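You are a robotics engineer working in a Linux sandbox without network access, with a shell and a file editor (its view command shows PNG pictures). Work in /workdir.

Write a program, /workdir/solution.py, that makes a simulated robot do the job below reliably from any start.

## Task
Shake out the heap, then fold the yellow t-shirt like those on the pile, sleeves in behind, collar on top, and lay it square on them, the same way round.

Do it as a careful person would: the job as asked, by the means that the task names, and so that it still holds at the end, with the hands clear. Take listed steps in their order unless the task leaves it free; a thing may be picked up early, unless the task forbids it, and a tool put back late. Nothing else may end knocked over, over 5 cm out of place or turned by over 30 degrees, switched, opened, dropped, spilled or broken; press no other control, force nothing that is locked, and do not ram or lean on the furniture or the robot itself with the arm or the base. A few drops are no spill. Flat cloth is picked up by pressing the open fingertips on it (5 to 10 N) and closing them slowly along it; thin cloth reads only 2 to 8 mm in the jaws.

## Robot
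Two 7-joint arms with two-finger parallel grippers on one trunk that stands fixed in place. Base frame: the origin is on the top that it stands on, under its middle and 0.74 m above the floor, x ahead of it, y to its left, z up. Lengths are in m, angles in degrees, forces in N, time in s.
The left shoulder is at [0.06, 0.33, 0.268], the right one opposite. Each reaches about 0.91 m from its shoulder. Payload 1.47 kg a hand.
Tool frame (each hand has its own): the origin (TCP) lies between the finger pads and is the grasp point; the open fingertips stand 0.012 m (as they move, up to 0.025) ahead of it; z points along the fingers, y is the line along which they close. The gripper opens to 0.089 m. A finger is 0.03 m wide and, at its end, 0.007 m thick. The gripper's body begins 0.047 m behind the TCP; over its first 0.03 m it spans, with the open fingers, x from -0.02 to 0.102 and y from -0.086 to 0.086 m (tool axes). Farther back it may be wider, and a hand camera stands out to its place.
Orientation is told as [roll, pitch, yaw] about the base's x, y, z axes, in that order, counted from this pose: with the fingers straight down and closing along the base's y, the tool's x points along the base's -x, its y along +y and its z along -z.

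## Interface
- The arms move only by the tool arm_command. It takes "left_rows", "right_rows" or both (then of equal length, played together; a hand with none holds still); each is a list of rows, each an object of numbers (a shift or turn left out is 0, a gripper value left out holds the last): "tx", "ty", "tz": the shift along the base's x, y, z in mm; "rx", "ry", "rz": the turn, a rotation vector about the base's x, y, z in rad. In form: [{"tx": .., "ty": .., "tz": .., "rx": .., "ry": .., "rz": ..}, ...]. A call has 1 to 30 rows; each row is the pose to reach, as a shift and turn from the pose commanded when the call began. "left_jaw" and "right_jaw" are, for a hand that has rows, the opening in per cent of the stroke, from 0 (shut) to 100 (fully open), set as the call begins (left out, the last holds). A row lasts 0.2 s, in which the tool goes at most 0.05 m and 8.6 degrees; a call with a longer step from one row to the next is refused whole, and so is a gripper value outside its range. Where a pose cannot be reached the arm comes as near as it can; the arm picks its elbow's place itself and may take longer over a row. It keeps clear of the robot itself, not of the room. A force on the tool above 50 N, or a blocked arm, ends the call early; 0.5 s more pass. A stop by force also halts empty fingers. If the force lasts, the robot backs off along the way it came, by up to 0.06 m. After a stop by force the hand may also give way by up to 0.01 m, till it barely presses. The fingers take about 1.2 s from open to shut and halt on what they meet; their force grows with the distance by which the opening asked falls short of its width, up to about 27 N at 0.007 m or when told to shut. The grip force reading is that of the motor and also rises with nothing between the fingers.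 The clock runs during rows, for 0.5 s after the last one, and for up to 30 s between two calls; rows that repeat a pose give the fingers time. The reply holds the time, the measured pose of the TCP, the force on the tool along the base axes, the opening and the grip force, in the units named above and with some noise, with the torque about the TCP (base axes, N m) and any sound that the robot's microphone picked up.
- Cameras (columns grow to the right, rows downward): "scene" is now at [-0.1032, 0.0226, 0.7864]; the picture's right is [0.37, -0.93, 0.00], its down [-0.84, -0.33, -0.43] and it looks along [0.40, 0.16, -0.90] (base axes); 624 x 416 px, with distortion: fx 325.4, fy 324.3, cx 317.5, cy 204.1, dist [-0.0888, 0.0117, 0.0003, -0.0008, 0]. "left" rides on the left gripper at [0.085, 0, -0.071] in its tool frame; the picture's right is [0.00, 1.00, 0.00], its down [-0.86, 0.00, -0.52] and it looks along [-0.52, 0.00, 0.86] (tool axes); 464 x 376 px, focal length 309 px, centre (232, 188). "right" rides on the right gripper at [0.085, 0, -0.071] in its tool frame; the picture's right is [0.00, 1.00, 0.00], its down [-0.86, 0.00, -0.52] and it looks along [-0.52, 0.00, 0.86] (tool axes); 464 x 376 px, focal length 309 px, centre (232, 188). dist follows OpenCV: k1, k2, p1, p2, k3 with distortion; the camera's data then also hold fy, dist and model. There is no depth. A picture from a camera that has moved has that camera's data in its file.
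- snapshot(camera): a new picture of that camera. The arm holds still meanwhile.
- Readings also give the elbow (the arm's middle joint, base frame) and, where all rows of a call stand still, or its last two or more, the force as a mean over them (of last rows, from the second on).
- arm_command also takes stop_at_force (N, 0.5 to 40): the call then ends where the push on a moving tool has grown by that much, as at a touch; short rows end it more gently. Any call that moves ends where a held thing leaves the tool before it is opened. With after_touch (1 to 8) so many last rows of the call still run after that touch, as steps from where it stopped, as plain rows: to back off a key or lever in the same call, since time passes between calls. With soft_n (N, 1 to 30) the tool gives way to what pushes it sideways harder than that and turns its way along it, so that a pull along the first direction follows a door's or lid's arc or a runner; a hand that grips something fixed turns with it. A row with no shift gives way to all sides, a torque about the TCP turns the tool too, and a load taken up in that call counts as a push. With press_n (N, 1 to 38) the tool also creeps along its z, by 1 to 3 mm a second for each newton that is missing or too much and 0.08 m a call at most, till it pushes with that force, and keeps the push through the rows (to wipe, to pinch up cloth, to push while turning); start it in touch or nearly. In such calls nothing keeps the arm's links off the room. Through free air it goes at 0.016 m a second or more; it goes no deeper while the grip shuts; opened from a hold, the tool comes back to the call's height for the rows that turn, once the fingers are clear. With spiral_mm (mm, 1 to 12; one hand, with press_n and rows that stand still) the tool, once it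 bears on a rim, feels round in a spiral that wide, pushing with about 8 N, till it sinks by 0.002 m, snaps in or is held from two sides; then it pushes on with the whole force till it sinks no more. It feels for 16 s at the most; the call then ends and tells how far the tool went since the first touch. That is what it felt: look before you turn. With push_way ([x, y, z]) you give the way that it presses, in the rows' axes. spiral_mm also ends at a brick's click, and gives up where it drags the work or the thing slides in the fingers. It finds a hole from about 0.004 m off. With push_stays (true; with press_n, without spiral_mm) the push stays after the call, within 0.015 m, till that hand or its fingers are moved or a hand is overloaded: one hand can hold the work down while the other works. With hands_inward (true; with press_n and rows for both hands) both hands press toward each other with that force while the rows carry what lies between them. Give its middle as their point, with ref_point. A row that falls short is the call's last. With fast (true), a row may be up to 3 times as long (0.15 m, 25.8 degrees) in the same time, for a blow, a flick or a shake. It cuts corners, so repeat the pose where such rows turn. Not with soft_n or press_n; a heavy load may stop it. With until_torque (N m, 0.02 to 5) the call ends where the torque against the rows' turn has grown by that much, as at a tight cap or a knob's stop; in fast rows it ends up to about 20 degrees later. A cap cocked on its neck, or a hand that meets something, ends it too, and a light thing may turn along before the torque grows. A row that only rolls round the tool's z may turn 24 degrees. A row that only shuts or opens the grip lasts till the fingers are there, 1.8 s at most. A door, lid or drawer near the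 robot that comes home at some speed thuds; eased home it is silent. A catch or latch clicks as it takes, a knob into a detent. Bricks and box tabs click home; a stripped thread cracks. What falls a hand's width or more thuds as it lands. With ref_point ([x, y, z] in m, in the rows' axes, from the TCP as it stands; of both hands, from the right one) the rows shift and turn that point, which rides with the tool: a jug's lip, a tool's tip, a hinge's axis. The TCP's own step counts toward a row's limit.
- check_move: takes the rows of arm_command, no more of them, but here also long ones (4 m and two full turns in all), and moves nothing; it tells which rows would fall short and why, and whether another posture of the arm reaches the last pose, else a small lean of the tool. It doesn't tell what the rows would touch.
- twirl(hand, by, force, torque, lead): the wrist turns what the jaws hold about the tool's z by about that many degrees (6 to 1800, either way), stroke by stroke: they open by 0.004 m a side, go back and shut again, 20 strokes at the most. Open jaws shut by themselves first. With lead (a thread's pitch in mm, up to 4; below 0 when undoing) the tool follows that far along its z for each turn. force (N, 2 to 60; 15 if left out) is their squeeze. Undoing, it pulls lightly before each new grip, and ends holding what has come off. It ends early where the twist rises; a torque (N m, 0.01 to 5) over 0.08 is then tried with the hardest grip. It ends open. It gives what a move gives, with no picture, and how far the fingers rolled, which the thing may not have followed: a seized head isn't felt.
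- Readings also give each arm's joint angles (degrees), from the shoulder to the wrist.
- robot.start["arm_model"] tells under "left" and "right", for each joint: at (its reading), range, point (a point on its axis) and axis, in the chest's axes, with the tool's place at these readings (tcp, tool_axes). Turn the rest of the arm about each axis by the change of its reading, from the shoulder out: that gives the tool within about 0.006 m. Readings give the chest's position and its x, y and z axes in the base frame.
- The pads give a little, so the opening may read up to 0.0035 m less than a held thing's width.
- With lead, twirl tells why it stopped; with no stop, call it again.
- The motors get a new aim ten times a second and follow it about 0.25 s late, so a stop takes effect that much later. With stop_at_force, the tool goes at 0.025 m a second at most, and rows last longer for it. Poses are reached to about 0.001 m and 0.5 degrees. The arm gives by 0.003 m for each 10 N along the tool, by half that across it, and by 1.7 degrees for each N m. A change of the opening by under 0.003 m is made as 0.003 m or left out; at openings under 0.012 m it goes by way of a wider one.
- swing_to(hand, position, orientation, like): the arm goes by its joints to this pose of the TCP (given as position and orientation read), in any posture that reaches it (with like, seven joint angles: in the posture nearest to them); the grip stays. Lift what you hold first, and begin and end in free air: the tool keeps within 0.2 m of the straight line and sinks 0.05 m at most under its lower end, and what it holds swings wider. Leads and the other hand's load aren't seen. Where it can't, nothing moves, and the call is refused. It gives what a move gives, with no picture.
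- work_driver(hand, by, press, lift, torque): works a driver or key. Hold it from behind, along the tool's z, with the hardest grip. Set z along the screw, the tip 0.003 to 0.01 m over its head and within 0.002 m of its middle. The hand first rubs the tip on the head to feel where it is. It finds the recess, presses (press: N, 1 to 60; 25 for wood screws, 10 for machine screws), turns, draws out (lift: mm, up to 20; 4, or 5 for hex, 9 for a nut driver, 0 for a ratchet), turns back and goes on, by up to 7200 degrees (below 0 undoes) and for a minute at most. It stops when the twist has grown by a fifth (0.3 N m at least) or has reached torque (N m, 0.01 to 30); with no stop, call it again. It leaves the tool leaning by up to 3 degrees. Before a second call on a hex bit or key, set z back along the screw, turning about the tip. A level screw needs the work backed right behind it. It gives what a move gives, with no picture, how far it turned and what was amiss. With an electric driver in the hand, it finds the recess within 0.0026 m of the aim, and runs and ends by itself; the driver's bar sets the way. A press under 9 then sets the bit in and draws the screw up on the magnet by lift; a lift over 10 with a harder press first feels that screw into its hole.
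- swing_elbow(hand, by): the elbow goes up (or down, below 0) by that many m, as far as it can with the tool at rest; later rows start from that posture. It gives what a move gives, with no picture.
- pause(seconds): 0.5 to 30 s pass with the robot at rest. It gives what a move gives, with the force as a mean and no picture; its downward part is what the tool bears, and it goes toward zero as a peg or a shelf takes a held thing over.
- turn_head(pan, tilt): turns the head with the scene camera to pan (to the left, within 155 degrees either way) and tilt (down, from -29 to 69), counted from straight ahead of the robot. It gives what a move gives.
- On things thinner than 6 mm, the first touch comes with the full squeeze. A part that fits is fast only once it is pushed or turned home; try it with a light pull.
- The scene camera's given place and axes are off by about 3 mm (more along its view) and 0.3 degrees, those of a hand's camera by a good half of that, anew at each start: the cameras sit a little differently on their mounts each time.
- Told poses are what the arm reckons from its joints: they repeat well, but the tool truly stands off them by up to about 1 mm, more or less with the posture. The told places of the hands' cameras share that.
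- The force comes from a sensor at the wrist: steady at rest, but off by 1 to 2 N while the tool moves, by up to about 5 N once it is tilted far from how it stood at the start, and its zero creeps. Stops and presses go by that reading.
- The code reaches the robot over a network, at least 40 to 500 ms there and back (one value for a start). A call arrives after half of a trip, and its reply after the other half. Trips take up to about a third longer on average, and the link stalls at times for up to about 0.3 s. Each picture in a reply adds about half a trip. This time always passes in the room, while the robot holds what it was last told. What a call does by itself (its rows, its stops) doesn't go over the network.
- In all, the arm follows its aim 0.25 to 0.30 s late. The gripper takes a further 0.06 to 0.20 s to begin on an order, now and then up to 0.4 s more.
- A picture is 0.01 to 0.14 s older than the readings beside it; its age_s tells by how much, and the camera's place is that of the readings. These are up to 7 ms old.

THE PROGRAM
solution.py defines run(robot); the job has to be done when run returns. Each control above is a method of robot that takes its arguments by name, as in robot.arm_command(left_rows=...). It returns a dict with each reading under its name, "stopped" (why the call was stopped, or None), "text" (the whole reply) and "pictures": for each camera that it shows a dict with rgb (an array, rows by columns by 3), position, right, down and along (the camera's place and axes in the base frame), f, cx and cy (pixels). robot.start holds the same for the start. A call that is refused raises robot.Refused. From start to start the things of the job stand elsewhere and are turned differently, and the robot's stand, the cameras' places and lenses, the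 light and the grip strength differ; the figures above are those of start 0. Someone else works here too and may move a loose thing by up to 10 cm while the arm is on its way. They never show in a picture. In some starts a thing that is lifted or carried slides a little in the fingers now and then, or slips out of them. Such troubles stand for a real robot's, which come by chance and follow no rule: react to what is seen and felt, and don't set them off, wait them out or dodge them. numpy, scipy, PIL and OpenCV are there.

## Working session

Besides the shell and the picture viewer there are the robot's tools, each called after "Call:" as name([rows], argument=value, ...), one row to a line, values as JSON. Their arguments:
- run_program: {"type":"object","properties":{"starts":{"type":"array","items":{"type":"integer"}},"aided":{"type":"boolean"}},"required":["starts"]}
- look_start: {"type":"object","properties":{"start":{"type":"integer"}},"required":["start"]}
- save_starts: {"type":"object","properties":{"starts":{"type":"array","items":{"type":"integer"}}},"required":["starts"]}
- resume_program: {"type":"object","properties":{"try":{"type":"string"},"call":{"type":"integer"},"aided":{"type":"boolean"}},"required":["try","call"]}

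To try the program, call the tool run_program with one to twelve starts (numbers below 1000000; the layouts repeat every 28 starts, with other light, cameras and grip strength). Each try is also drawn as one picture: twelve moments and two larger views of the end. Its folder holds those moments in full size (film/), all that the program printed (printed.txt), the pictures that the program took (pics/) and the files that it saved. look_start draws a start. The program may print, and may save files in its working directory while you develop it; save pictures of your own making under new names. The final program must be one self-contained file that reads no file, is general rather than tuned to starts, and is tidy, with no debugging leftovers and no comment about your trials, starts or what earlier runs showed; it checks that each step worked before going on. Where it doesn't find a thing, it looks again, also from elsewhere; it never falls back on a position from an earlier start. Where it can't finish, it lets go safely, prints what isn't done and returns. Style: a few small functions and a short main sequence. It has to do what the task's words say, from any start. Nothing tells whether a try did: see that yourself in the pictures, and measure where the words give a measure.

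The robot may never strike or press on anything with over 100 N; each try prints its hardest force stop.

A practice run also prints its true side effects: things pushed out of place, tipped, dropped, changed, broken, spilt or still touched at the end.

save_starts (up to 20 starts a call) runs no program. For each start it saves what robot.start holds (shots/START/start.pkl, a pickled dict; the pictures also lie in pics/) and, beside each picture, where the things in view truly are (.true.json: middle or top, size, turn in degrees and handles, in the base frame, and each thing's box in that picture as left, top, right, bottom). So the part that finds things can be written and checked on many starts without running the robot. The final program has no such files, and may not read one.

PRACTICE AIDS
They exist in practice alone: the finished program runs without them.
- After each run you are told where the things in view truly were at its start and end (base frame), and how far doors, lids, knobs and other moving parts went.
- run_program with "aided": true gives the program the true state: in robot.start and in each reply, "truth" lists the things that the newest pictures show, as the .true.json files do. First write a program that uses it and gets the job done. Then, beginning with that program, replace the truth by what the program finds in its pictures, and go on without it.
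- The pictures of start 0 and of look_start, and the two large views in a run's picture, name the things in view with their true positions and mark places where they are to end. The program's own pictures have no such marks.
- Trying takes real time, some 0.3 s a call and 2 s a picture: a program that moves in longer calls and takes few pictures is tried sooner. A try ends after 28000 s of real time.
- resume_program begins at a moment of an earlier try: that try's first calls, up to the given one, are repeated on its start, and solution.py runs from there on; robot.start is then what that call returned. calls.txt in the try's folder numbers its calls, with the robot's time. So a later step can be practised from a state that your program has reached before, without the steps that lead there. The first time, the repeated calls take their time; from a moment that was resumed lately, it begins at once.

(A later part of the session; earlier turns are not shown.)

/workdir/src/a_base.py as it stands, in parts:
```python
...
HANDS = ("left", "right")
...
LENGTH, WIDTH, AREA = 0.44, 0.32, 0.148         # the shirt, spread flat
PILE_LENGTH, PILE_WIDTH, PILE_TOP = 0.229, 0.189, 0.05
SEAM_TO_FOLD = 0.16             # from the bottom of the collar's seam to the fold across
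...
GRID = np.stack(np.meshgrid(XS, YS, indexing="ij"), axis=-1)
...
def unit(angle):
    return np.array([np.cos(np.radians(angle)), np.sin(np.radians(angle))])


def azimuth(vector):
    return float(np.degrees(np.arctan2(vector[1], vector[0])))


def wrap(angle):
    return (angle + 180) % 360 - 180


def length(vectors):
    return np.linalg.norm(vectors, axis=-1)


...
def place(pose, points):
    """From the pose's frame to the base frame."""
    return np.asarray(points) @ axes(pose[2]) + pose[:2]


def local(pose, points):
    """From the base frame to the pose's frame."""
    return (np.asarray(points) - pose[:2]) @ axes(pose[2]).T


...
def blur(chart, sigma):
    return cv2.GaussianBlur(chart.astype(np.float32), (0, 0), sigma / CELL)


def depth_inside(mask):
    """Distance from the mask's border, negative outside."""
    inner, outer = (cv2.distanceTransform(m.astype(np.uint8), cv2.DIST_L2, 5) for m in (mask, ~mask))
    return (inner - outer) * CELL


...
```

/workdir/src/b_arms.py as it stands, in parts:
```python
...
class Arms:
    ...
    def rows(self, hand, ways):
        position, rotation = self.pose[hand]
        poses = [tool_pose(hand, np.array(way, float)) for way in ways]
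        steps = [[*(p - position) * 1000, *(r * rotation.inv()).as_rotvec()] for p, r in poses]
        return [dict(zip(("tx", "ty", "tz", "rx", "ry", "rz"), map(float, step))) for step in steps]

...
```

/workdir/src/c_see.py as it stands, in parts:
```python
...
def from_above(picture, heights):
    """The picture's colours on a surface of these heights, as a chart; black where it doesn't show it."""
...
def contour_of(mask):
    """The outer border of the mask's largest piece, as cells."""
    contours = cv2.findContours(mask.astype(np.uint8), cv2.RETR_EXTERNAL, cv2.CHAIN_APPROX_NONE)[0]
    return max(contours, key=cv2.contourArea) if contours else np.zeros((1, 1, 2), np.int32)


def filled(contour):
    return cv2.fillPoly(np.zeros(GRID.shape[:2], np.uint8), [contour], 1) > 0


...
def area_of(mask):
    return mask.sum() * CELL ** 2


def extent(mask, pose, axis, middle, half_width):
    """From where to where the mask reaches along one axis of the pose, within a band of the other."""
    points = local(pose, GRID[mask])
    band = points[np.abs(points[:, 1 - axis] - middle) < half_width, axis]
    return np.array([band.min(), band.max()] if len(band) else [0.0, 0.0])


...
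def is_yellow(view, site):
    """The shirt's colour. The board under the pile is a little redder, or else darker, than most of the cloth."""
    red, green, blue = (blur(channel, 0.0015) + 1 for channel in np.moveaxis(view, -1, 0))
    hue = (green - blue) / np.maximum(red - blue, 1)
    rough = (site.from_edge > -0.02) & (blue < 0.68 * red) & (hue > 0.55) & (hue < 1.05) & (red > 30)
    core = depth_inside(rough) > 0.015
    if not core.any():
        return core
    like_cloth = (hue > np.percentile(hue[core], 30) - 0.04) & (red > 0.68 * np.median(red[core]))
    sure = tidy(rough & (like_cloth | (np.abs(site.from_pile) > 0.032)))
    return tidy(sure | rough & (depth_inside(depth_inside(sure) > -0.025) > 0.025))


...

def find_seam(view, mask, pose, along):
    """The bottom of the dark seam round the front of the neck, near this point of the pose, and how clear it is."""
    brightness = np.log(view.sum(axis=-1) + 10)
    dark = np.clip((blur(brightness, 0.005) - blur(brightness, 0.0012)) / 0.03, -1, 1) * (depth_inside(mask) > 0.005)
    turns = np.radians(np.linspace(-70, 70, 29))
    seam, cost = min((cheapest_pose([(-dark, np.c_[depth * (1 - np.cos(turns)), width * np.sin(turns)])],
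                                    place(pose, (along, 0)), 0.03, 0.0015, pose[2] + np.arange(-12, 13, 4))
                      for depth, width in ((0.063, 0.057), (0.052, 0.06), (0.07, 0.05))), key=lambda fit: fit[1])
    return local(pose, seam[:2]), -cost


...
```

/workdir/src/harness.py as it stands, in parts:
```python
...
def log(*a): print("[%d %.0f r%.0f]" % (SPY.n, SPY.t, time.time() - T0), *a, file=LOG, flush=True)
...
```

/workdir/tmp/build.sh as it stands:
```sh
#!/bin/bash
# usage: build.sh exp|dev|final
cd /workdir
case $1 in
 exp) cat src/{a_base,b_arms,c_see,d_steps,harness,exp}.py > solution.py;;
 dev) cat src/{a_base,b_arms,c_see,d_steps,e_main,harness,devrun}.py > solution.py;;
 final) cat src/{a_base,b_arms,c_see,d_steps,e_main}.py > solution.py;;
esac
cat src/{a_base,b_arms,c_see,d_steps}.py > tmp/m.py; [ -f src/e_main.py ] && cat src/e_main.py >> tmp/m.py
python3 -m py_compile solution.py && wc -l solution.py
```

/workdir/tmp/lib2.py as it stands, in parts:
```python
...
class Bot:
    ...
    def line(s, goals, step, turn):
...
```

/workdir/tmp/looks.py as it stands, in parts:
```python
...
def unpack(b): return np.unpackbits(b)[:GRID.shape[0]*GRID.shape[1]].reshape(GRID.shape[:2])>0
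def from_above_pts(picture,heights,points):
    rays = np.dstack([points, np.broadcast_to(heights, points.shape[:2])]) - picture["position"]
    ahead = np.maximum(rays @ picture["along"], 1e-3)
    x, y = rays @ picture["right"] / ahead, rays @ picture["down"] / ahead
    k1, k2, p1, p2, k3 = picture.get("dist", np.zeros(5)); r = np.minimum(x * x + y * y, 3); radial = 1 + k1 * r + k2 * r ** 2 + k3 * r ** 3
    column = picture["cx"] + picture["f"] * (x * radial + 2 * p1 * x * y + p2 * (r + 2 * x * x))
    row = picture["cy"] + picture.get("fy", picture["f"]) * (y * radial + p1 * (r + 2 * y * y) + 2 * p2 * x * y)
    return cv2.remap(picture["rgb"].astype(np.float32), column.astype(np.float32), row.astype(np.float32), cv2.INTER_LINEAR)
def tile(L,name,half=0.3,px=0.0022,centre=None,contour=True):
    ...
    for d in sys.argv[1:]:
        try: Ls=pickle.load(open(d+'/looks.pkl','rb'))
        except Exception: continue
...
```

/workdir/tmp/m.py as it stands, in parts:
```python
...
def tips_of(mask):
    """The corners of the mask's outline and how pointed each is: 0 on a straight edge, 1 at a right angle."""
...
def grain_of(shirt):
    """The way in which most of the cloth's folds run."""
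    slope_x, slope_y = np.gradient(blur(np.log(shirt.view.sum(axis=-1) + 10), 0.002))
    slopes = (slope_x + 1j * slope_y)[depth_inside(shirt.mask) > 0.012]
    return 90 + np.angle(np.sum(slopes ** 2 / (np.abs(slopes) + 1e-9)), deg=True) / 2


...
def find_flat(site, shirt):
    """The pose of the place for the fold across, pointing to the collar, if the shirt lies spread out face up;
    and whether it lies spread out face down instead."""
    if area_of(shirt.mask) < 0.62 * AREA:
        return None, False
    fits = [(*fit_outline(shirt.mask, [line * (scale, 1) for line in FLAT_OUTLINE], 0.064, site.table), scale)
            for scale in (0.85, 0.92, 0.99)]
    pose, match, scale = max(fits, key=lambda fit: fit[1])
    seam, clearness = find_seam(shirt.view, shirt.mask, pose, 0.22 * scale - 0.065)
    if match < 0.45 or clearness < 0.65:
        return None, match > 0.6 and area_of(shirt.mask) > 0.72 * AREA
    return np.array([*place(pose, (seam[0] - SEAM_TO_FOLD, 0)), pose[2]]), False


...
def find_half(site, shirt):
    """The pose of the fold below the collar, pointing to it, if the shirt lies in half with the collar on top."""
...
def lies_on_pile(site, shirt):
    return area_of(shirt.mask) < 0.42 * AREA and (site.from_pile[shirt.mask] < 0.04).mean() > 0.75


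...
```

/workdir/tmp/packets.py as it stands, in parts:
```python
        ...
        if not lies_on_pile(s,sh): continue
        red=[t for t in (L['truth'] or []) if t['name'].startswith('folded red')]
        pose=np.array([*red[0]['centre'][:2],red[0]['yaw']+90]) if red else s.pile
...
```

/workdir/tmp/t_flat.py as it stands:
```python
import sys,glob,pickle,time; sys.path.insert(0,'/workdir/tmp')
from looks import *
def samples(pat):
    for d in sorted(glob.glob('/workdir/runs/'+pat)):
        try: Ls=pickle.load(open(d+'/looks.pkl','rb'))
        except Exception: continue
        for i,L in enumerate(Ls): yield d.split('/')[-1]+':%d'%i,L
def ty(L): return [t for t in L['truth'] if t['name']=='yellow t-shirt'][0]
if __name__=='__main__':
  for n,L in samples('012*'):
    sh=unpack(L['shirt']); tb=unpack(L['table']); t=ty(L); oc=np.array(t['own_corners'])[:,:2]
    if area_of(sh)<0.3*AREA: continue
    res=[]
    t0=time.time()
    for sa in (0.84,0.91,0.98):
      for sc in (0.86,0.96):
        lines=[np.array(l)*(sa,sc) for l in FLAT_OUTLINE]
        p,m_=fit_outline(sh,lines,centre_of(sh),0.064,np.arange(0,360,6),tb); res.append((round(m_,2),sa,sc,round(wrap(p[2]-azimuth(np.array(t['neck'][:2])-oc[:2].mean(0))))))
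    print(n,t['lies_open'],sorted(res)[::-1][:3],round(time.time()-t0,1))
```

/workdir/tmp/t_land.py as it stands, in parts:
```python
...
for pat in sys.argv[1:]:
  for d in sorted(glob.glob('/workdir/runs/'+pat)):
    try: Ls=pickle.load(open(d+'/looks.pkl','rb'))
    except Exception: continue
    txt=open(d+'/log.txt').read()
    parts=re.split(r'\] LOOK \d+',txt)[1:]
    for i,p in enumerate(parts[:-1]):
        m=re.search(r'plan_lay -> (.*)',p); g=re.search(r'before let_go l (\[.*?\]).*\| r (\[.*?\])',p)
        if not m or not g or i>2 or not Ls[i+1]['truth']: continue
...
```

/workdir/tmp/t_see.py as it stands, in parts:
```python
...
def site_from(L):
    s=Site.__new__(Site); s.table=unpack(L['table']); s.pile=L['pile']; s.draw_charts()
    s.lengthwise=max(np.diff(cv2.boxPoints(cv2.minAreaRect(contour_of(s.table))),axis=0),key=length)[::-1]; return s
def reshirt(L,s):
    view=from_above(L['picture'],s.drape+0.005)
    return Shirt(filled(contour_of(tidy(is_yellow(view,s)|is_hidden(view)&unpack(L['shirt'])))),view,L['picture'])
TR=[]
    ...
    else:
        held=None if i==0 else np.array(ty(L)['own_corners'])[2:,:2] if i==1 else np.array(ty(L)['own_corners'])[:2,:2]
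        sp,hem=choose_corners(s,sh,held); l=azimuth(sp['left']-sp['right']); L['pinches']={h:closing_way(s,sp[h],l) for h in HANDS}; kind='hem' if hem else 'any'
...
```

View /workdir/tmp/a.png

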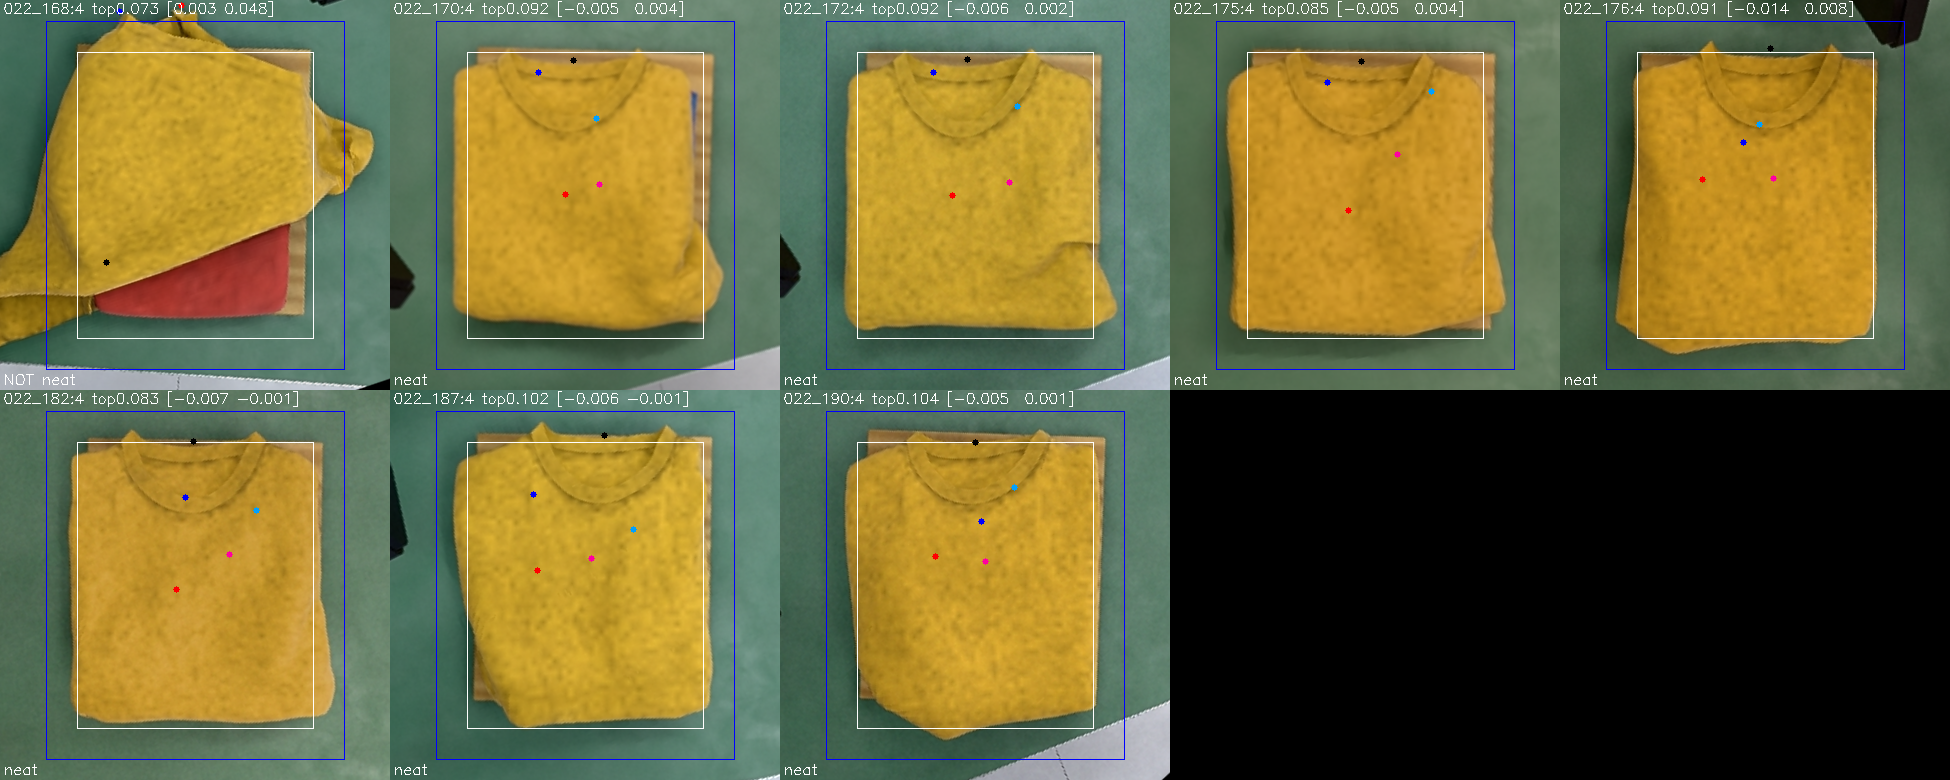

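```bash
cd /workdir; cat > tmp/t_corner.py <<'E'
import sys; sys.path.insert(0,'/workdir/tmp')
from t_see import *
np.set_printoptions(suppress=True,precision=3,linewidth=200)
ims=[]
def rend(L,pose,side,z,N=260,px=0.0017,c=(0,0)):
    a=(np.arange(N)-N/2)*px
    pts=place(pose,np.stack(np.meshgrid(c[0]-a,-a*side,indexing='ij'),-1))
    v=from_above_pts(L['picture'],z,pts); v=v*200/np.percentile(v[N//2-30:N//2+30,N//2-30:N//2+30,0],60)
    return np.ascontiguousarray(v.clip(0,255).astype(np.uint8)[...,::-1]), lambda q:tuple(np.rint(N/2-(np.asarray(q)-c)*(1,side)/px)[::-1].astype(int).tolist())
for pat in sys.argv[1:]:
  for d in sorted(glob.glob('/workdir/runs/'+pat)):
    try: Ls=pickle.load(open(d+'/looks.pkl','rb'))
    except Exception: continue
    for i,L in enumerate(Ls[1:],1):
        s=site_from(L); sh=reshirt(L,s); H=Ls[i-1]
        if not lies_on_pile(s,sh) or not H['pinches']: continue
        s0=site_from(H); h0=reshirt(H,s0); P=np.array([H['pinches'][h][:2] for h in HANDS]); half=find_half(s0,h0)
        if half is None: continue
        q=local(half,P); q=q[np.argsort(q[:,0])]; side=np.sign(q[0,1])
        wf=extent(h0.mask,half,1,q[0,0]+0.01,0.01)*side
        red=[t for t in (L['truth'] or []) if t['name'].startswith('folded red')]
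        pose=np.array([*red[0]['centre'][:2],red[0]['yaw']+90]) if red else s.pile
        m=filled(contour_of(is_yellow(from_above(L['picture'],0.07),s)))
        E=np.array([np.sort(extent(m,pose,1,a,0.008)*side) for a in (-0.09,-0.04,0.02,0.07)])
        print(d[-12:].ljust(12),'side',side,'far len %.3f near %.3f'%(abs(q[0,1])-wf.min(),wf.max()-abs(q[0,1])),'far edge',E[:,0],'near edge',E[:,1],'ends',extent(m,pose,0,0.05*side,0.02),extent(m,pose,0,-0.05*side,0.02))
        a,PX=rend(H,half,side,0.01,c=(0.11,0))
        for p in q: cv2.circle(a,PX(p),3,(255,0,0),-1)
        b,PX=rend(L,pose,side,0.07,px=0.0011)
        cv2.polylines(b,[np.array([PX(np.array(k)*(PILE_LENGTH/2,PILE_WIDTH/2)) for k in((1,1),(1,-1),(-1,-1),(-1,1))])],True,(255,255,255),1)
        cv2.putText(a,d.split('/')[-1].replace('start',''),(3,13),0,0.48,(255,255,255),1)
        if L['truth']: cv2.putText(b,'top %.3f'%ty(L)['top_z'],(3,13),0,0.48,(255,255,255),1)
        ims.append(np.vstack([a[30:-30],b]))
W=min(7,len(ims)); ims+=[ims[0]*0]*(-len(ims)%W)
cv2.imwrite('/workdir/tmp/a.png',np.vstack([np.hstack(ims[i:i+W]) for i in range(0,len(ims),W)]))
E
python3 tmp/t_corner.py '019_start[23]*' '019_start18' '021_*' '022_*'
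```

```text
/019_start20 side 1.0 far len 0.259 near 0.071 far edge [-0.073 -0.086 -0.092 -0.091] near edge [0.104 0.103 0.105 0.11 ] ends [-0.103  0.117] [-0.105  0.117]
s/019_start3 side 1.0 far len 0.261 near 0.068 far edge [-0.101 -0.107 -0.102 -0.098] near edge [0.097 0.096 0.097 0.1  ] ends [-0.104  0.115] [-0.113  0.121]
/019_start18 side 1.0 far len 0.250 near 0.078 far edge [-0.093 -0.091 -0.09  -0.095] near edge [0.093 0.092 0.091 0.093] ends [-0.109  0.122] [-0.119  0.12 ]
/021_start13 side 1.0 far len 0.259 near 0.072 far edge [-0.1   -0.103 -0.104 -0.104] near edge [0.087 0.09  0.093 0.094] ends [-0.114  0.114] [-0.116  0.119]
/021_start17 side 1.0 far len 0.259 near 0.068 far edge [-0.108 -0.094 -0.102 -0.106] near edge [0.094 0.092 0.088 0.089] ends [-0.117  0.115] [-0.136  0.102]
/021_start25 side 1.0 far len 0.263 near 0.064 far edge [-0.1   -0.094 -0.093 -0.092] near edge [0.107 0.103 0.102 0.102] ends [-0.108  0.111] [-0.118  0.114]
/021_start26 side -1.0 far len 0.257 near 0.076 far edge [-0.084 -0.092 -0.095 -0.097] near edge [0.101 0.104 0.101 0.103] ends [-0.107  0.119] [-0.12  0.12]
022_start170 side 1.0 far len 0.259 near 0.076 far edge [-0.104 -0.103 -0.085 -0.083] near edge [0.105 0.104 0.104 0.105] ends [-0.098  0.113] [-0.105  0.113]
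022_start172 side 1.0 far len 0.254 near 0.073 far edge [-0.112 -0.098 -0.099 -0.093] near edge [0.103 0.102 0.102 0.101] ends [-0.103  0.113] [-0.106  0.115]
022_start175 side 1.0 far len 0.250 near 0.083 far edge [-0.112 -0.104 -0.102 -0.096] near edge [0.106 0.103 0.107 0.11 ] ends [-0.109  0.115] [-0.111  0.109]
022_start176 side -1.0 far len 0.251 near 0.078 far edge [-0.11  -0.103 -0.095 -0.096] near edge [0.097 0.097 0.096 0.095] ends [-0.118  0.115] [-0.126  0.118]
022_start182 side 1.0 far len 0.254 near 0.074 far edge [-0.112 -0.107 -0.101 -0.096] near edge [0.098 0.097 0.099 0.098] ends [-0.109  0.12 ] [-0.11   0.119]
022_start187 side -1.0 far len 0.247 near 0.079 far edge [-0.071 -0.088 -0.101 -0.104] near edge [0.1   0.099 0.098 0.097] ends [-0.106  0.124] [-0.112  0.127]
022_start190 side -1.0 far len 0.259 near 0.076 far edge [-0.083 -0.095 -0.101 -0.103] near edge [0.097 0.098 0.1   0.101] ends [-0.108  0.123] [-0.117  0.121]
```

View /workdir/tmp/a.png

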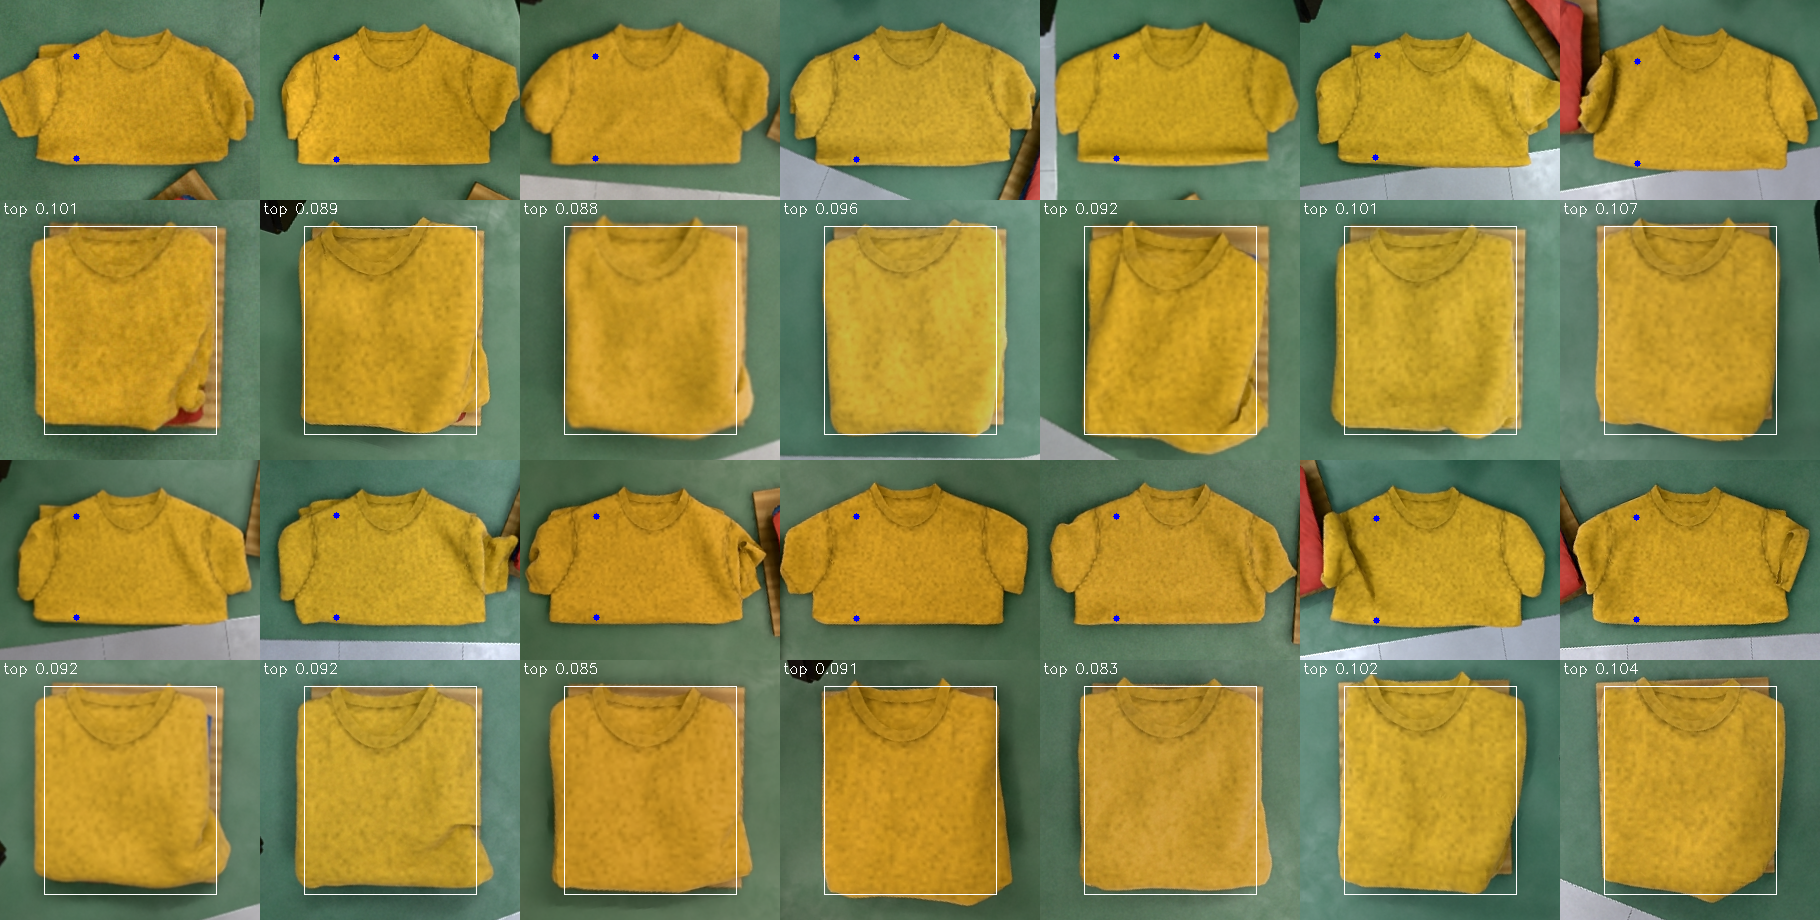

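```bash
cd /workdir; cat > tmp/t_h.py <<'E'
import sys; sys.path.insert(0,'/workdir/tmp')
from t_see import *
ims=[]; rows=[]
for pat in sys.argv[1:]:
  for d in sorted(glob.glob('/workdir/runs/'+pat)):
    try: L=pickle.load(open(d+'/looks.pkl','rb'))[0]
    except Exception: continue
    if not L['truth']: continue
    s=site_from(L); sh=reshirt(L,s); L['shirt']=np.packbits(sh.mask); t=ty(L); C=np.array(t['own_corners'])[:,:2]; N=np.array(t['neck'][:2])
    tips=tips_of(sh.mask); g=grain_of(sh)
    def name(p):
        dd=[length(p-C[0]),length(p-C[1]),length(p-C[2]),length(p-C[3])-0.02,length(p-N)]; k=int(np.argmin(dd)); return ['H0','H1','S2','S3','N'][k] if dd[k]<0.04 else '?'
    op=[]
    for (a,sa),(b,sb) in combinations(tips,2):
        span=length(a-b); ask=np.sin(np.radians(azimuth(a-b)-g))**8
        op.append((round(14*span+3.5*(min(sa,.67)+min(sb,.67))-1.5*ask,2),'-'.join(sorted([name(a),name(b)])),round(span,3),round(float(sa),2),round(float(sb),2),round(ask,2)))
    op.sort(reverse=True); good=[o for o in op if o[1]=='S2-S3']; bad=[o for o in op if o[1]!='S2-S3']
    mg=(good[0][0] if good else -9)-bad[0][0]; rows.append((mg,d[-12:],good[:1],bad[0],L,tips))
rows.sort(key=lambda r:r[0])
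for r in rows[:10]:
    print('%.2f'%r[0],r[1],*[str(x).replace('np.float64','').replace('np.float32','') for x in r[2:4]])
    L=r[4]; L['pinches']={('left' if i==0 else i):np.array([*p,0]) for i,(p,_) in enumerate(r[5])}
    ims.append(tile(L,r[1],half=0.15,px=0.0009))
print(len(rows),np.round([r[0] for r in rows],1))
cv2.imwrite('/workdir/tmp/a.png',np.vstack([np.hstack(ims[i:i+5]) for i in (0,5)]))
E
timeout 580 python3 tmp/t_h.py '01[6789]_*' '02[12]_*'
```

```text
-15.99 022_start168 [] ((6.99), 'H1-S3', (0.165), 0.83, 0.81, (0.01))
-0.27 016_start112 [((6.76), 'S2-S3', (0.2), 0.8, 0.48, (0.06))] ((7.03), 'H1-S3', (0.168), 0.88, 0.8, (0.0))
0.20 016_start119 [((7.22), 'S2-S3', (0.211), 0.81, 0.6, (0.12))] ((7.02), 'H1-S3', (0.167), 0.95, 0.81, (0.0))
0.41 018_start140 [((7.38), 'S2-S3', (0.197), 0.77, 0.74, (0.04))] ((6.97), 'H1-S3', (0.163), 0.83, 0.77, (0.0))
0.41 s/021_start0 [((7.44), 'S2-S3', (0.201), 0.78, 0.73, (0.04))] ((7.03), 'H1-S3', (0.167), 0.88, 0.78, (0.0))
0.45 s/019_start0 [((7.48), 'S2-S3', (0.204), 0.86, 0.73, (0.04))] ((7.03), 'H1-S3', (0.167), 0.86, 0.8, (0.0))
0.46 017_start134 [((7.52), 'S2-S3', (0.205), 0.84, 0.68, (0.02))] ((7.06), 'H1-S3', (0.169), 0.84, 0.76, (0.0))
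0.46 018_start136 [((7.52), 'S2-S3', (0.206), 0.81, 0.68, (0.04))] ((7.06), 'H1-S3', (0.17), 0.9, 0.81, (0.0))
0.46 022_start175 [((7.47), 'S2-S3', (0.211), 0.8, 0.68, (0.12))] ((7.01), 'H1-S3', (0.166), 0.92, 0.8, (0.0))
0.46 022_start187 [((7.56), 'S2-S3', (0.206), 0.75, 0.72, (0.01))] ((7.1), 'N-S3', (0.24), 0.89, 0.72, (0.63))
57 [-16.   -0.3   0.2   0.4   0.4   0.5   0.5   0.5   0.5   0.5   0.5   0.5
   0.5   0.5   0.5   0.5   0.5   0.5   0.5   0.5   0.5   0.5   0.5   0.5
   0.5   0.5   0.5   0.5   0.5   0.5   0.5   0.5   0.5   0.5   0.5   0.5
   0.5   0.5   0.5   0.5   0.5   0.5   0.5   0.5   0.5   0.6   0.6   0.6
   0.6   0.6   0.6   0.6   0.6   0.6   0.6   0.6   0.6]
```

View /workdir/tmp/a.png

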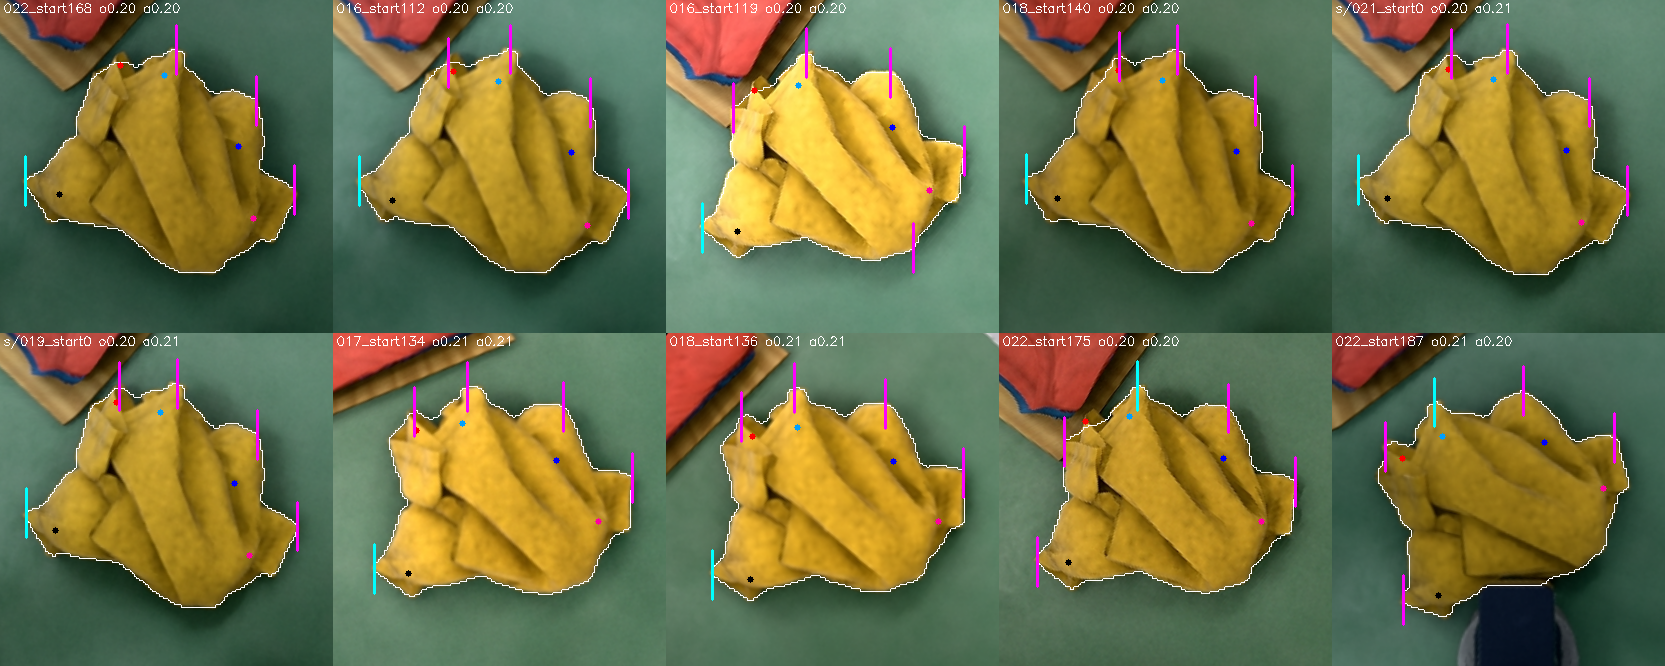

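```bash
cd /workdir; cat > tmp/t_col.py <<'E'
import sys; sys.path.insert(0,'/workdir/tmp')
from t_see import *
B=[];Cc=[]
for pat in sys.argv[1:]:
  for d in sorted(glob.glob('/workdir/runs/'+pat)):
    try: L=pickle.load(open(d+'/looks.pkl','rb'))[0]
    except Exception: continue
    if not L['truth']: continue
    s=site_from(L); sh=reshirt(L,s); v=from_above(L['picture'],0.008); v=np.dstack([blur(v[...,k],0.0015)+1 for k in range(3)])
    bd=[t for t in L['truth'] if 'board' in t['name']][0]; pose=np.array([*bd['centre'][:2],bd['yaw']+90])
    q=np.abs(local(pose,GRID)); dm=depth_inside(sh.mask)
    r,g,b=np.moveaxis(v,-1,0); hue=(g-b)/np.maximum(r-b,1); rough=(b<0.68*r)&(hue>0.55)&(hue<1.05)&(r>30)
    board=(q<(0.124,0.109)).all(-1)&rough&(dm<-0.02); core=dm>0.015; cloth=(dm>0.003)&(s.from_pile>0.04)
    h0=np.percentile(hue[core],30); r0=np.median(r[core]); s0=np.median((b/r)[core])
    F=np.dstack([hue-h0,r/r0,b/r-s0]); B.append(F[board]); Cc.append(F[cloth][::4])
    print(d[-3:],'%.2f %.0f %.2f'%(h0,r0,s0),board.sum(),end=' | ')
B=np.vstack(B);Cc=np.vstack(Cc); R=[(-0.25,0.2),(0.2,1.5),(-0.15,0.35)]; ims=[]
for i,j in((0,1),(0,2),(2,1)):
    H=[np.log1p(np.histogram2d(X[:,j],X[:,i],100,[R[j],R[i]])[0]) for X in(B,Cc)]
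    im=cv2.resize((np.dstack([H[0]*0,H[1]/H[1].max(),H[0]/H[0].max()])*255).astype(np.uint8)[::-1],(500,500),interpolation=0)
    for k in np.arange(-0.2,1.6,0.1):
        x=int((k-R[i][0])/(R[i][1]-R[i][0])*500); y=500-int((k-R[j][0])/(R[j][1]-R[j][0])*500)
        cv2.putText(im,'%.1f'%k,(x-10,495),0,0.4,(255,255,255)); cv2.putText(im,'%.1f'%k,(0,y+4),0,0.4,(255,255,255)); cv2.line(im,(x,0),(x,480),(60,60,60)); cv2.line(im,(25,y),(500,y),(60,60,60))
    ims.append(im)
cv2.imwrite('/workdir/tmp/a.png',np.hstack(ims))
E
timeout 580 python3 tmp/t_col.py '01[678]_*' '022_*'
```

```text
112 0.74 172 0.20 2317 | 113 0.73 179 0.22 2265 | 114 0.70 176 0.19 2202 | 115 0.73 211 0.22 1886 | 116 0.73 183 0.18 1977 | 117 0.71 197 0.21 2747 | 118 0.69 232 0.17 1953 | 119 0.71 250 0.25 2014 | 120 0.73 167 0.20 2316 | 121 0.71 187 0.18 2714 | 122 0.77 140 0.15 1843 | 123 0.71 181 0.13 1671 | 124 0.70 199 0.18 2191 | 125 0.70 165 0.16 2177 | 126 0.71 209 0.22 2710 | 127 0.74 171 0.23 2034 | 128 0.74 165 0.21 2227 | 129 0.74 180 0.26 2838 | 130 0.73 186 0.27 1869 | 131 0.74 139 0.14 1989 | 132 0.67 173 0.17 2158 | 133 0.72 173 0.19 2088 | 134 0.70 212 0.19 2095 | 135 0.72 188 0.18 2270 | 136 0.70 209 0.17 2205 | 137 0.72 165 0.17 2215 | 138 0.74 163 0.17 1973 | 139 0.76 189 0.26 1907 | 140 0.72 160 0.14 2249 | 157 0.74 163 0.21 2745 | 166 0.72 184 0.20 2119 | 168 0.74 147 0.17 1962 | 169 0.71 168 0.18 2347 | 170 0.67 196 0.15 1720 | 172 0.72 161 0.16 1679 | 174 0.69 197 0.16 1910 | 175 0.71 181 0.18 1882 | 176 0.68 181 0.15 2319 | 182 0.69 209 0.21 2513 | 184 0.76 169 0.26 2087 | 185 0.70 151 0.16 2418 | 187 0.74 140 0.15 2024 | 190 0.71 147 0.16 2216 | 
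```

View /workdir/tmp/a.png

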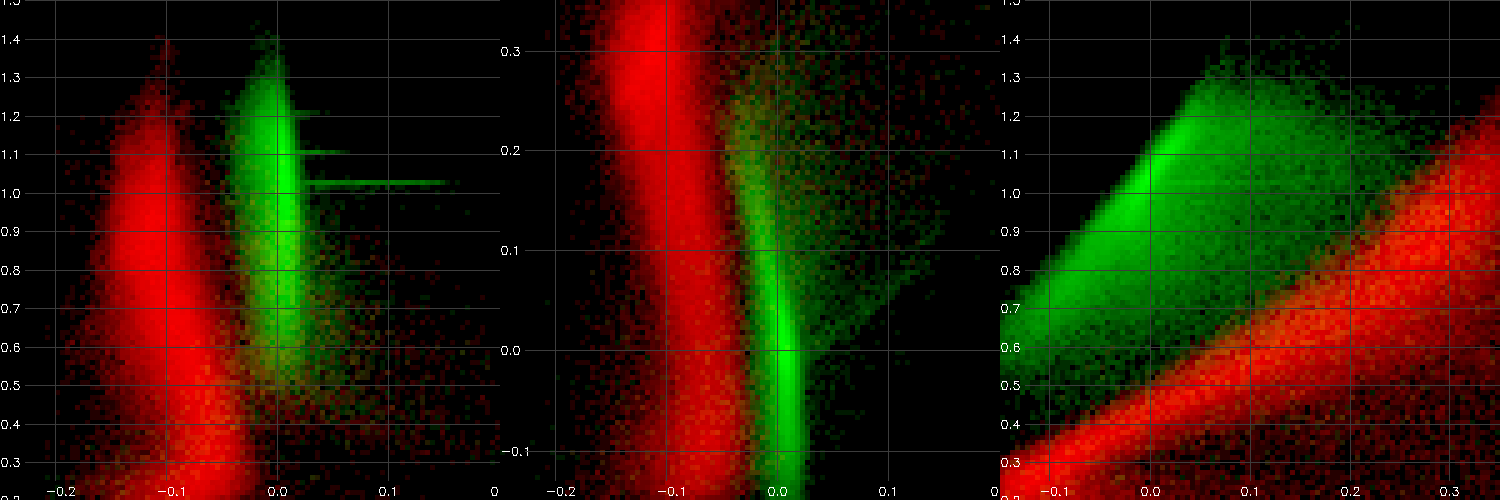

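```bash
cd /workdir; cat > tmp/sub.py <<'E'
def sub(path, old, new):
    s=open(path).read(); assert s.count(old)==1,(path,old,s.count(old)); open(path,'w').write(s.replace(old,new))
def swap(path, start, end, new):
    s=open(path).read(); i=s.index(start); j=s.index(end,i+1) if end else len(s); open(path,'w').write(s[:i]+new+s[j:])
A,B,C,D,E,H='src/a_base.py','src/b_arms.py','src/c_see.py','src/d_steps.py','src/e_main.py','src/harness.py'
E
python3 - <<'E'
exec(open('tmp/sub.py').read())
sub(C,'''    """The shirt's colour. The board under the pile is a little redder, or else darker, than most of the cloth."""''','''    """The shirt's colour. The board under the pile is redder than the cloth, and paler at the same brightness."""''')
sub(C,'''    like_cloth = (hue > np.percentile(hue[core], 30) - 0.04) & (red > 0.68 * np.median(red[core]))
''','''    vivid = red / np.median(red[core]) - 1.8 * (blue / red - np.median((blue / red)[core]))
    like_cloth = (hue > np.percentile(hue[core], 30) - 0.055) & (vivid > 0.56)
''')
E
bash tmp/build.sh dev; timeout 280 python3 tmp/t_h.py '01[6789]_*' '02[12]_*' | cut -c1-150 | sed -n '1,4p;11,14p'
cat > tmp/t_fl.py <<'E'
import sys,re,ast; sys.path.insert(0,'/workdir/tmp')
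from t_see import *
ims=[]; idx=int(sys.argv[1])
for pat in sys.argv[2:]:
  for d in sorted(glob.glob('/workdir/runs/'+pat)):
    try: Ls=pickle.load(open(d+'/looks.pkl','rb')); L=Ls[idx]
    except Exception: continue
    P=re.findall(r'plan_lay -> (.*)',open(d+'/log.txt').read())
    n=int(d.split('start')[1]); im=tile(L,'%d(%d)'%(n,n%28)); cv2.putText(im,P[idx-1],(3,265),0,0.42,(255,255,255),1); ims.append(im)
W=7; ims+=[ims[0]*0]*(-len(ims)%W)
cv2.imwrite('/workdir/tmp/a.png',np.vstack([np.hstack(ims[i:i+W]) for i in range(0,len(ims),W)]))
E
python3 tmp/t_fl.py 2 '022_start17[0256]' '022_start18[27]' '022_start190'; cp tmp/a.png tmp/b.png; python3 tmp/t_fl.py 1 '022_start17[0256]' '022_start18[27]' '022_start190'; python3 -c "
import cv2,numpy as np; cv2.imwrite('tmp/a.png',np.vstack([cv2.imread('tmp/a.png'),cv2.imread('tmp/b.png')]))"
```

```text
984 solution.py
-0.05 022_start168 [((6.94), 'S2-S3', (0.196), 0.81, 0.55, (0.06))] ((6.99), 'H1-S3', (0.165), 0.83, 0.81, (0.01))
0.09 016_start112 [((7.12), 'S2-S3', (0.198), 0.8, 0.59, (0.04))] ((7.03), 'H1-S3', (0.168), 0.88, 0.8, (0.0))
0.13 022_start175 [((7.12), 'S2-S3', (0.211), 0.8, 0.57, (0.12))] ((6.99), 'H1-S3', (0.164), 0.97, 0.8, (0.0))
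0.16 018_start140 [((7.13), 'S2-S3', (0.195), 0.77, 0.6, (0.04))] ((6.97), 'H1-S3', (0.163), 0.83, 0.77, (0.0))
57 [-0.   0.1  0.1  0.2  0.2  0.3  0.3  0.5  0.5  0.5  0.5  0.5  0.5  0.5
  0.5  0.5  0.5  0.5  0.5  0.5  0.5  0.5  0.5  0.5  0.5  0.5  0.5  0.5
  0.5  0.5  0.5  0.5  0.5  0.5  0.5  0.5  0.5  0.5  0.5  0.5  0.5  0.5
  0.5  0.5  0.5  0.6  0.6  0.6  0.6  0.6  0.6  0.6  0.6  0.6  0.6  0.6
```

View /workdir/tmp/a.png

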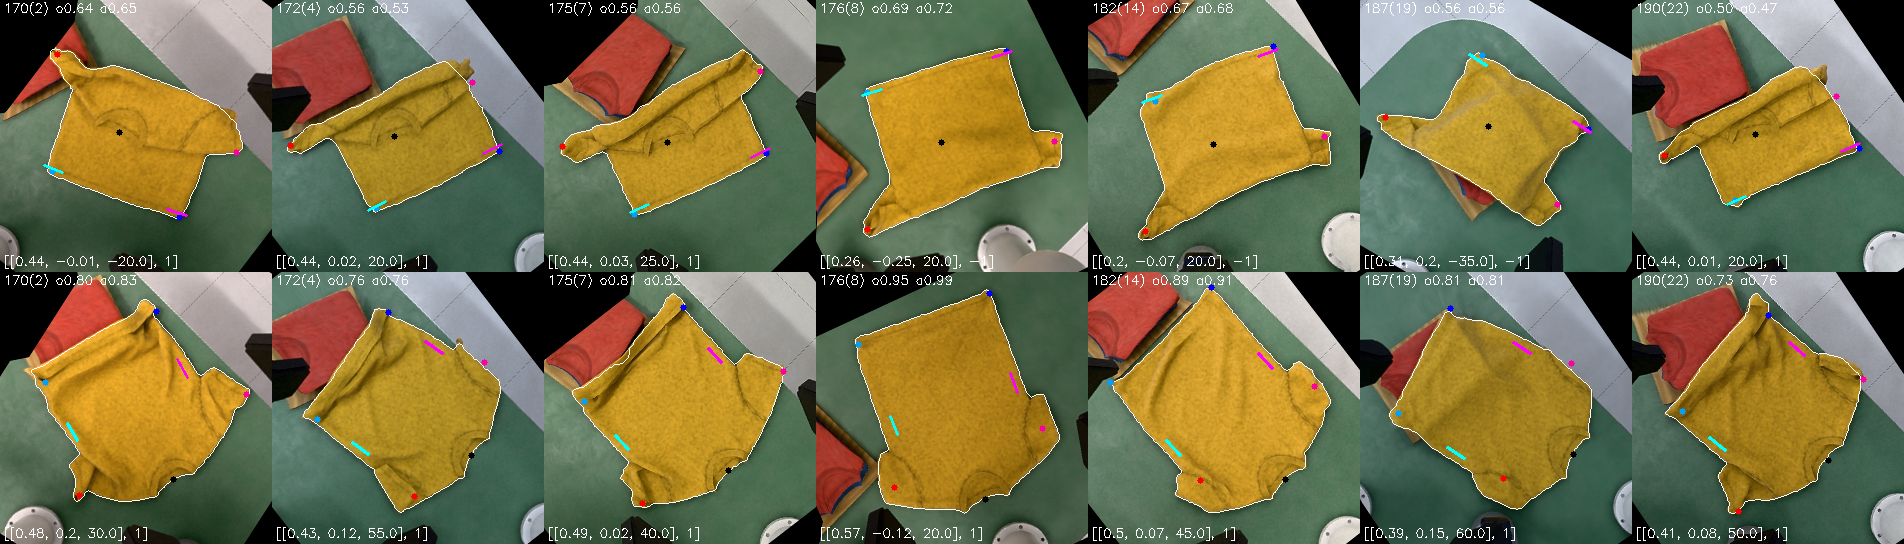

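```bash
cd /workdir; python3 - <<'E'
exec(open('tmp/sub.py').read())
sub(C,'''def find_seam(view, mask, pose, along):''','''def find_seam(view, mask, pose, along, radius=0.03):''')
sub(C,'''place(pose, (along, 0)), 0.03, 0.0015, pose[2] + np.arange(-12, 13, 4))''','''place(pose, (along, 0)), radius, 0.0015, pose[2] + np.arange(-16, 17, 4))''')
sub(D,'''0.22 * scale - 0.065)''','''0.22 * scale - 0.065, 0.05)''')
sub(D,'''    return np.array([*place(pose, (seam[0] - SEAM_TO_FOLD, 0)), pose[2]]), False''','''    from_seam = local(pose, GRID[shirt.mask]) - seam
    waist = from_seam[(np.abs(length(from_seam) - 0.25) < 0.03) & (from_seam[:, 0] < -0.14)]
    angle = pose[2] + azimuth(-waist.sum(axis=0))
    return np.array([*place(pose, seam) - SEAM_TO_FOLD * unit(angle), angle]), False''')
E
bash tmp/build.sh dev; cat > tmp/t_ff.py <<'E'
import sys,re,ast; sys.path.insert(0,'/workdir/tmp')
from t_see import *
for pat in sys.argv[1:]:
  for d in sorted(glob.glob('/workdir/runs/'+pat)):
    try: Ls=pickle.load(open(d+'/looks.pkl','rb'))
    except Exception: continue
    for i,L in enumerate(Ls):
        if not L['truth'] or area_of(unpack(L['shirt']))<0.6*AREA: continue
        s=site_from(L); sh=reshirt(L,s); TR.clear(); f,fd=find_flat(s,sh); t=ty(L); C=np.array(t['own_corners'])[:,:2]; true=azimuth(t['neck'][:2]-C[:2].mean(0))
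        old=np.nan if not L['pinches'] else wrap(L['pinches']['left'][2]-true)
        print(d[-12:],i,'o%.2f'%t['lies_open'],TR,'None %s'%fd if f is None else 'err %.1f old %.1f'%(wrap(f[2]-true),old))
E
timeout 580 python3 tmp/t_ff.py '019_*' '02[12]_*'
```

```text
987 solution.py
s/019_start0 3 o0.72 [0.72, 0.55, 0.5, 0.9] err 3.0 old 3.8
s/019_start1 2 o0.76 [0.78, 0.56, 0.52, 0.85] err 2.8 old -1.5
/019_start17 1 o0.69 [0.53, 0.53, 0.53, -0.0] None False
/019_start17 2 o0.89 [0.58, 0.72, 0.63, 0.76] err 3.6 old 3.8
/019_start18 1 o0.67 [0.53, 0.53, 0.52, -0.0] None False
/019_start18 2 o0.87 [0.53, 0.77, 0.63, 0.79] err 1.5 old -0.9
/019_start20 1 o0.65 [0.51, 0.51, 0.5, 0.07] None False
/019_start20 2 o0.89 [0.56, 0.73, 0.73, 0.88] err 2.1 old 2.3
s/019_start3 1 o0.65 [0.52, 0.5, 0.45, 0.08] None False
s/019_start3 2 o0.87 [0.61, 0.8, 0.73, 0.89] err 2.4 old 0.0
s/021_start1 2 o0.82 [0.77, 0.79, 0.62, 0.9] err 5.5 old 2.9
/021_start13 2 o0.74 [0.82, 0.57, 0.55, 0.84] err 2.7 old 2.5
/021_start17 1 o0.66 [0.56, 0.56, 0.56, -0.0] None False
/021_start17 2 o0.92 [0.54, 0.59, 0.74, 0.83] err -0.5 old 2.2
/021_start19 4 o0.69 [0.59, 0.57, 0.56, 0.5] None False
/021_start25 2 o0.76 [0.88, 0.65, 0.6, 0.79] err 0.8 old 1.0
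/021_start26 2 o0.85 [0.54, 0.61, 0.76, 0.95] err 2.0 old -0.2
022_start169 2 o0.78 [0.79, 0.72, 0.59, 0.81] err -3.1 old 3.1
022_start169 5 o0.81 [0.81, 0.75, 0.61, 0.84] err 2.7 old 2.8
022_start170 1 o0.64 [0.5, 0.51, 0.5, -0.0] None False
022_start170 2 o0.80 [0.75, 0.74, 0.58, 0.83] err 5.3 old 1.6
022_start172 2 o0.76 [0.84, 0.61, 0.57, 0.85] err 5.0 old 1.1
022_start174 1 o0.66 [0.51, 0.52, 0.52, -0.0] None False
022_start174 2 o0.82 [0.53, 0.52, 0.46, 0.91] err -5.7 old -10.1
022_start175 2 o0.81 [0.78, 0.61, 0.51, 0.89] err 3.9 old 3.9
022_start176 1 o0.69 [0.58, 0.57, 0.56, 0.4] None False
022_start176 2 o0.95 [0.53, 0.53, 0.68, 0.92] err 2.0 old 0.7
022_start182 1 o0.67 [0.51, 0.5, 0.5, 0.42] None False
022_start182 2 o0.89 [0.57, 0.64, 0.8, 0.94] err -1.7 old 2.8
022_start184 1 o0.64 [0.54, 0.54, 0.52, -0.0] None False
022_start184 2 o0.78 [0.72, 0.88, 0.64, 0.91] err 1.6 old 0.9
022_start184 6 o0.76 [0.66, 0.78, 0.67, 0.56] None True
022_start185 1 o0.64 [0.48, 0.48, 0.48, -0.0] None False
022_start185 2 o0.89 [0.58, 0.64, 0.58, 0.37] None True
022_start185 3 o0.85 [0.63, 0.83, 0.6, 0.38] None True
022_start185 4 o0.85 [0.63, 0.69, 0.7, 0.49] None True
022_start185 5 o0.81 [0.7, 0.68, 0.51, 0.86] err -3.2 old 1.9
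022_start187 2 o0.81 [0.56, 0.69, 0.64, 0.94] err 5.9 old -0.1
022_start190 2 o0.73 [0.75, 0.58, 0.56, 0.76] err 2.6 old 3.2
```

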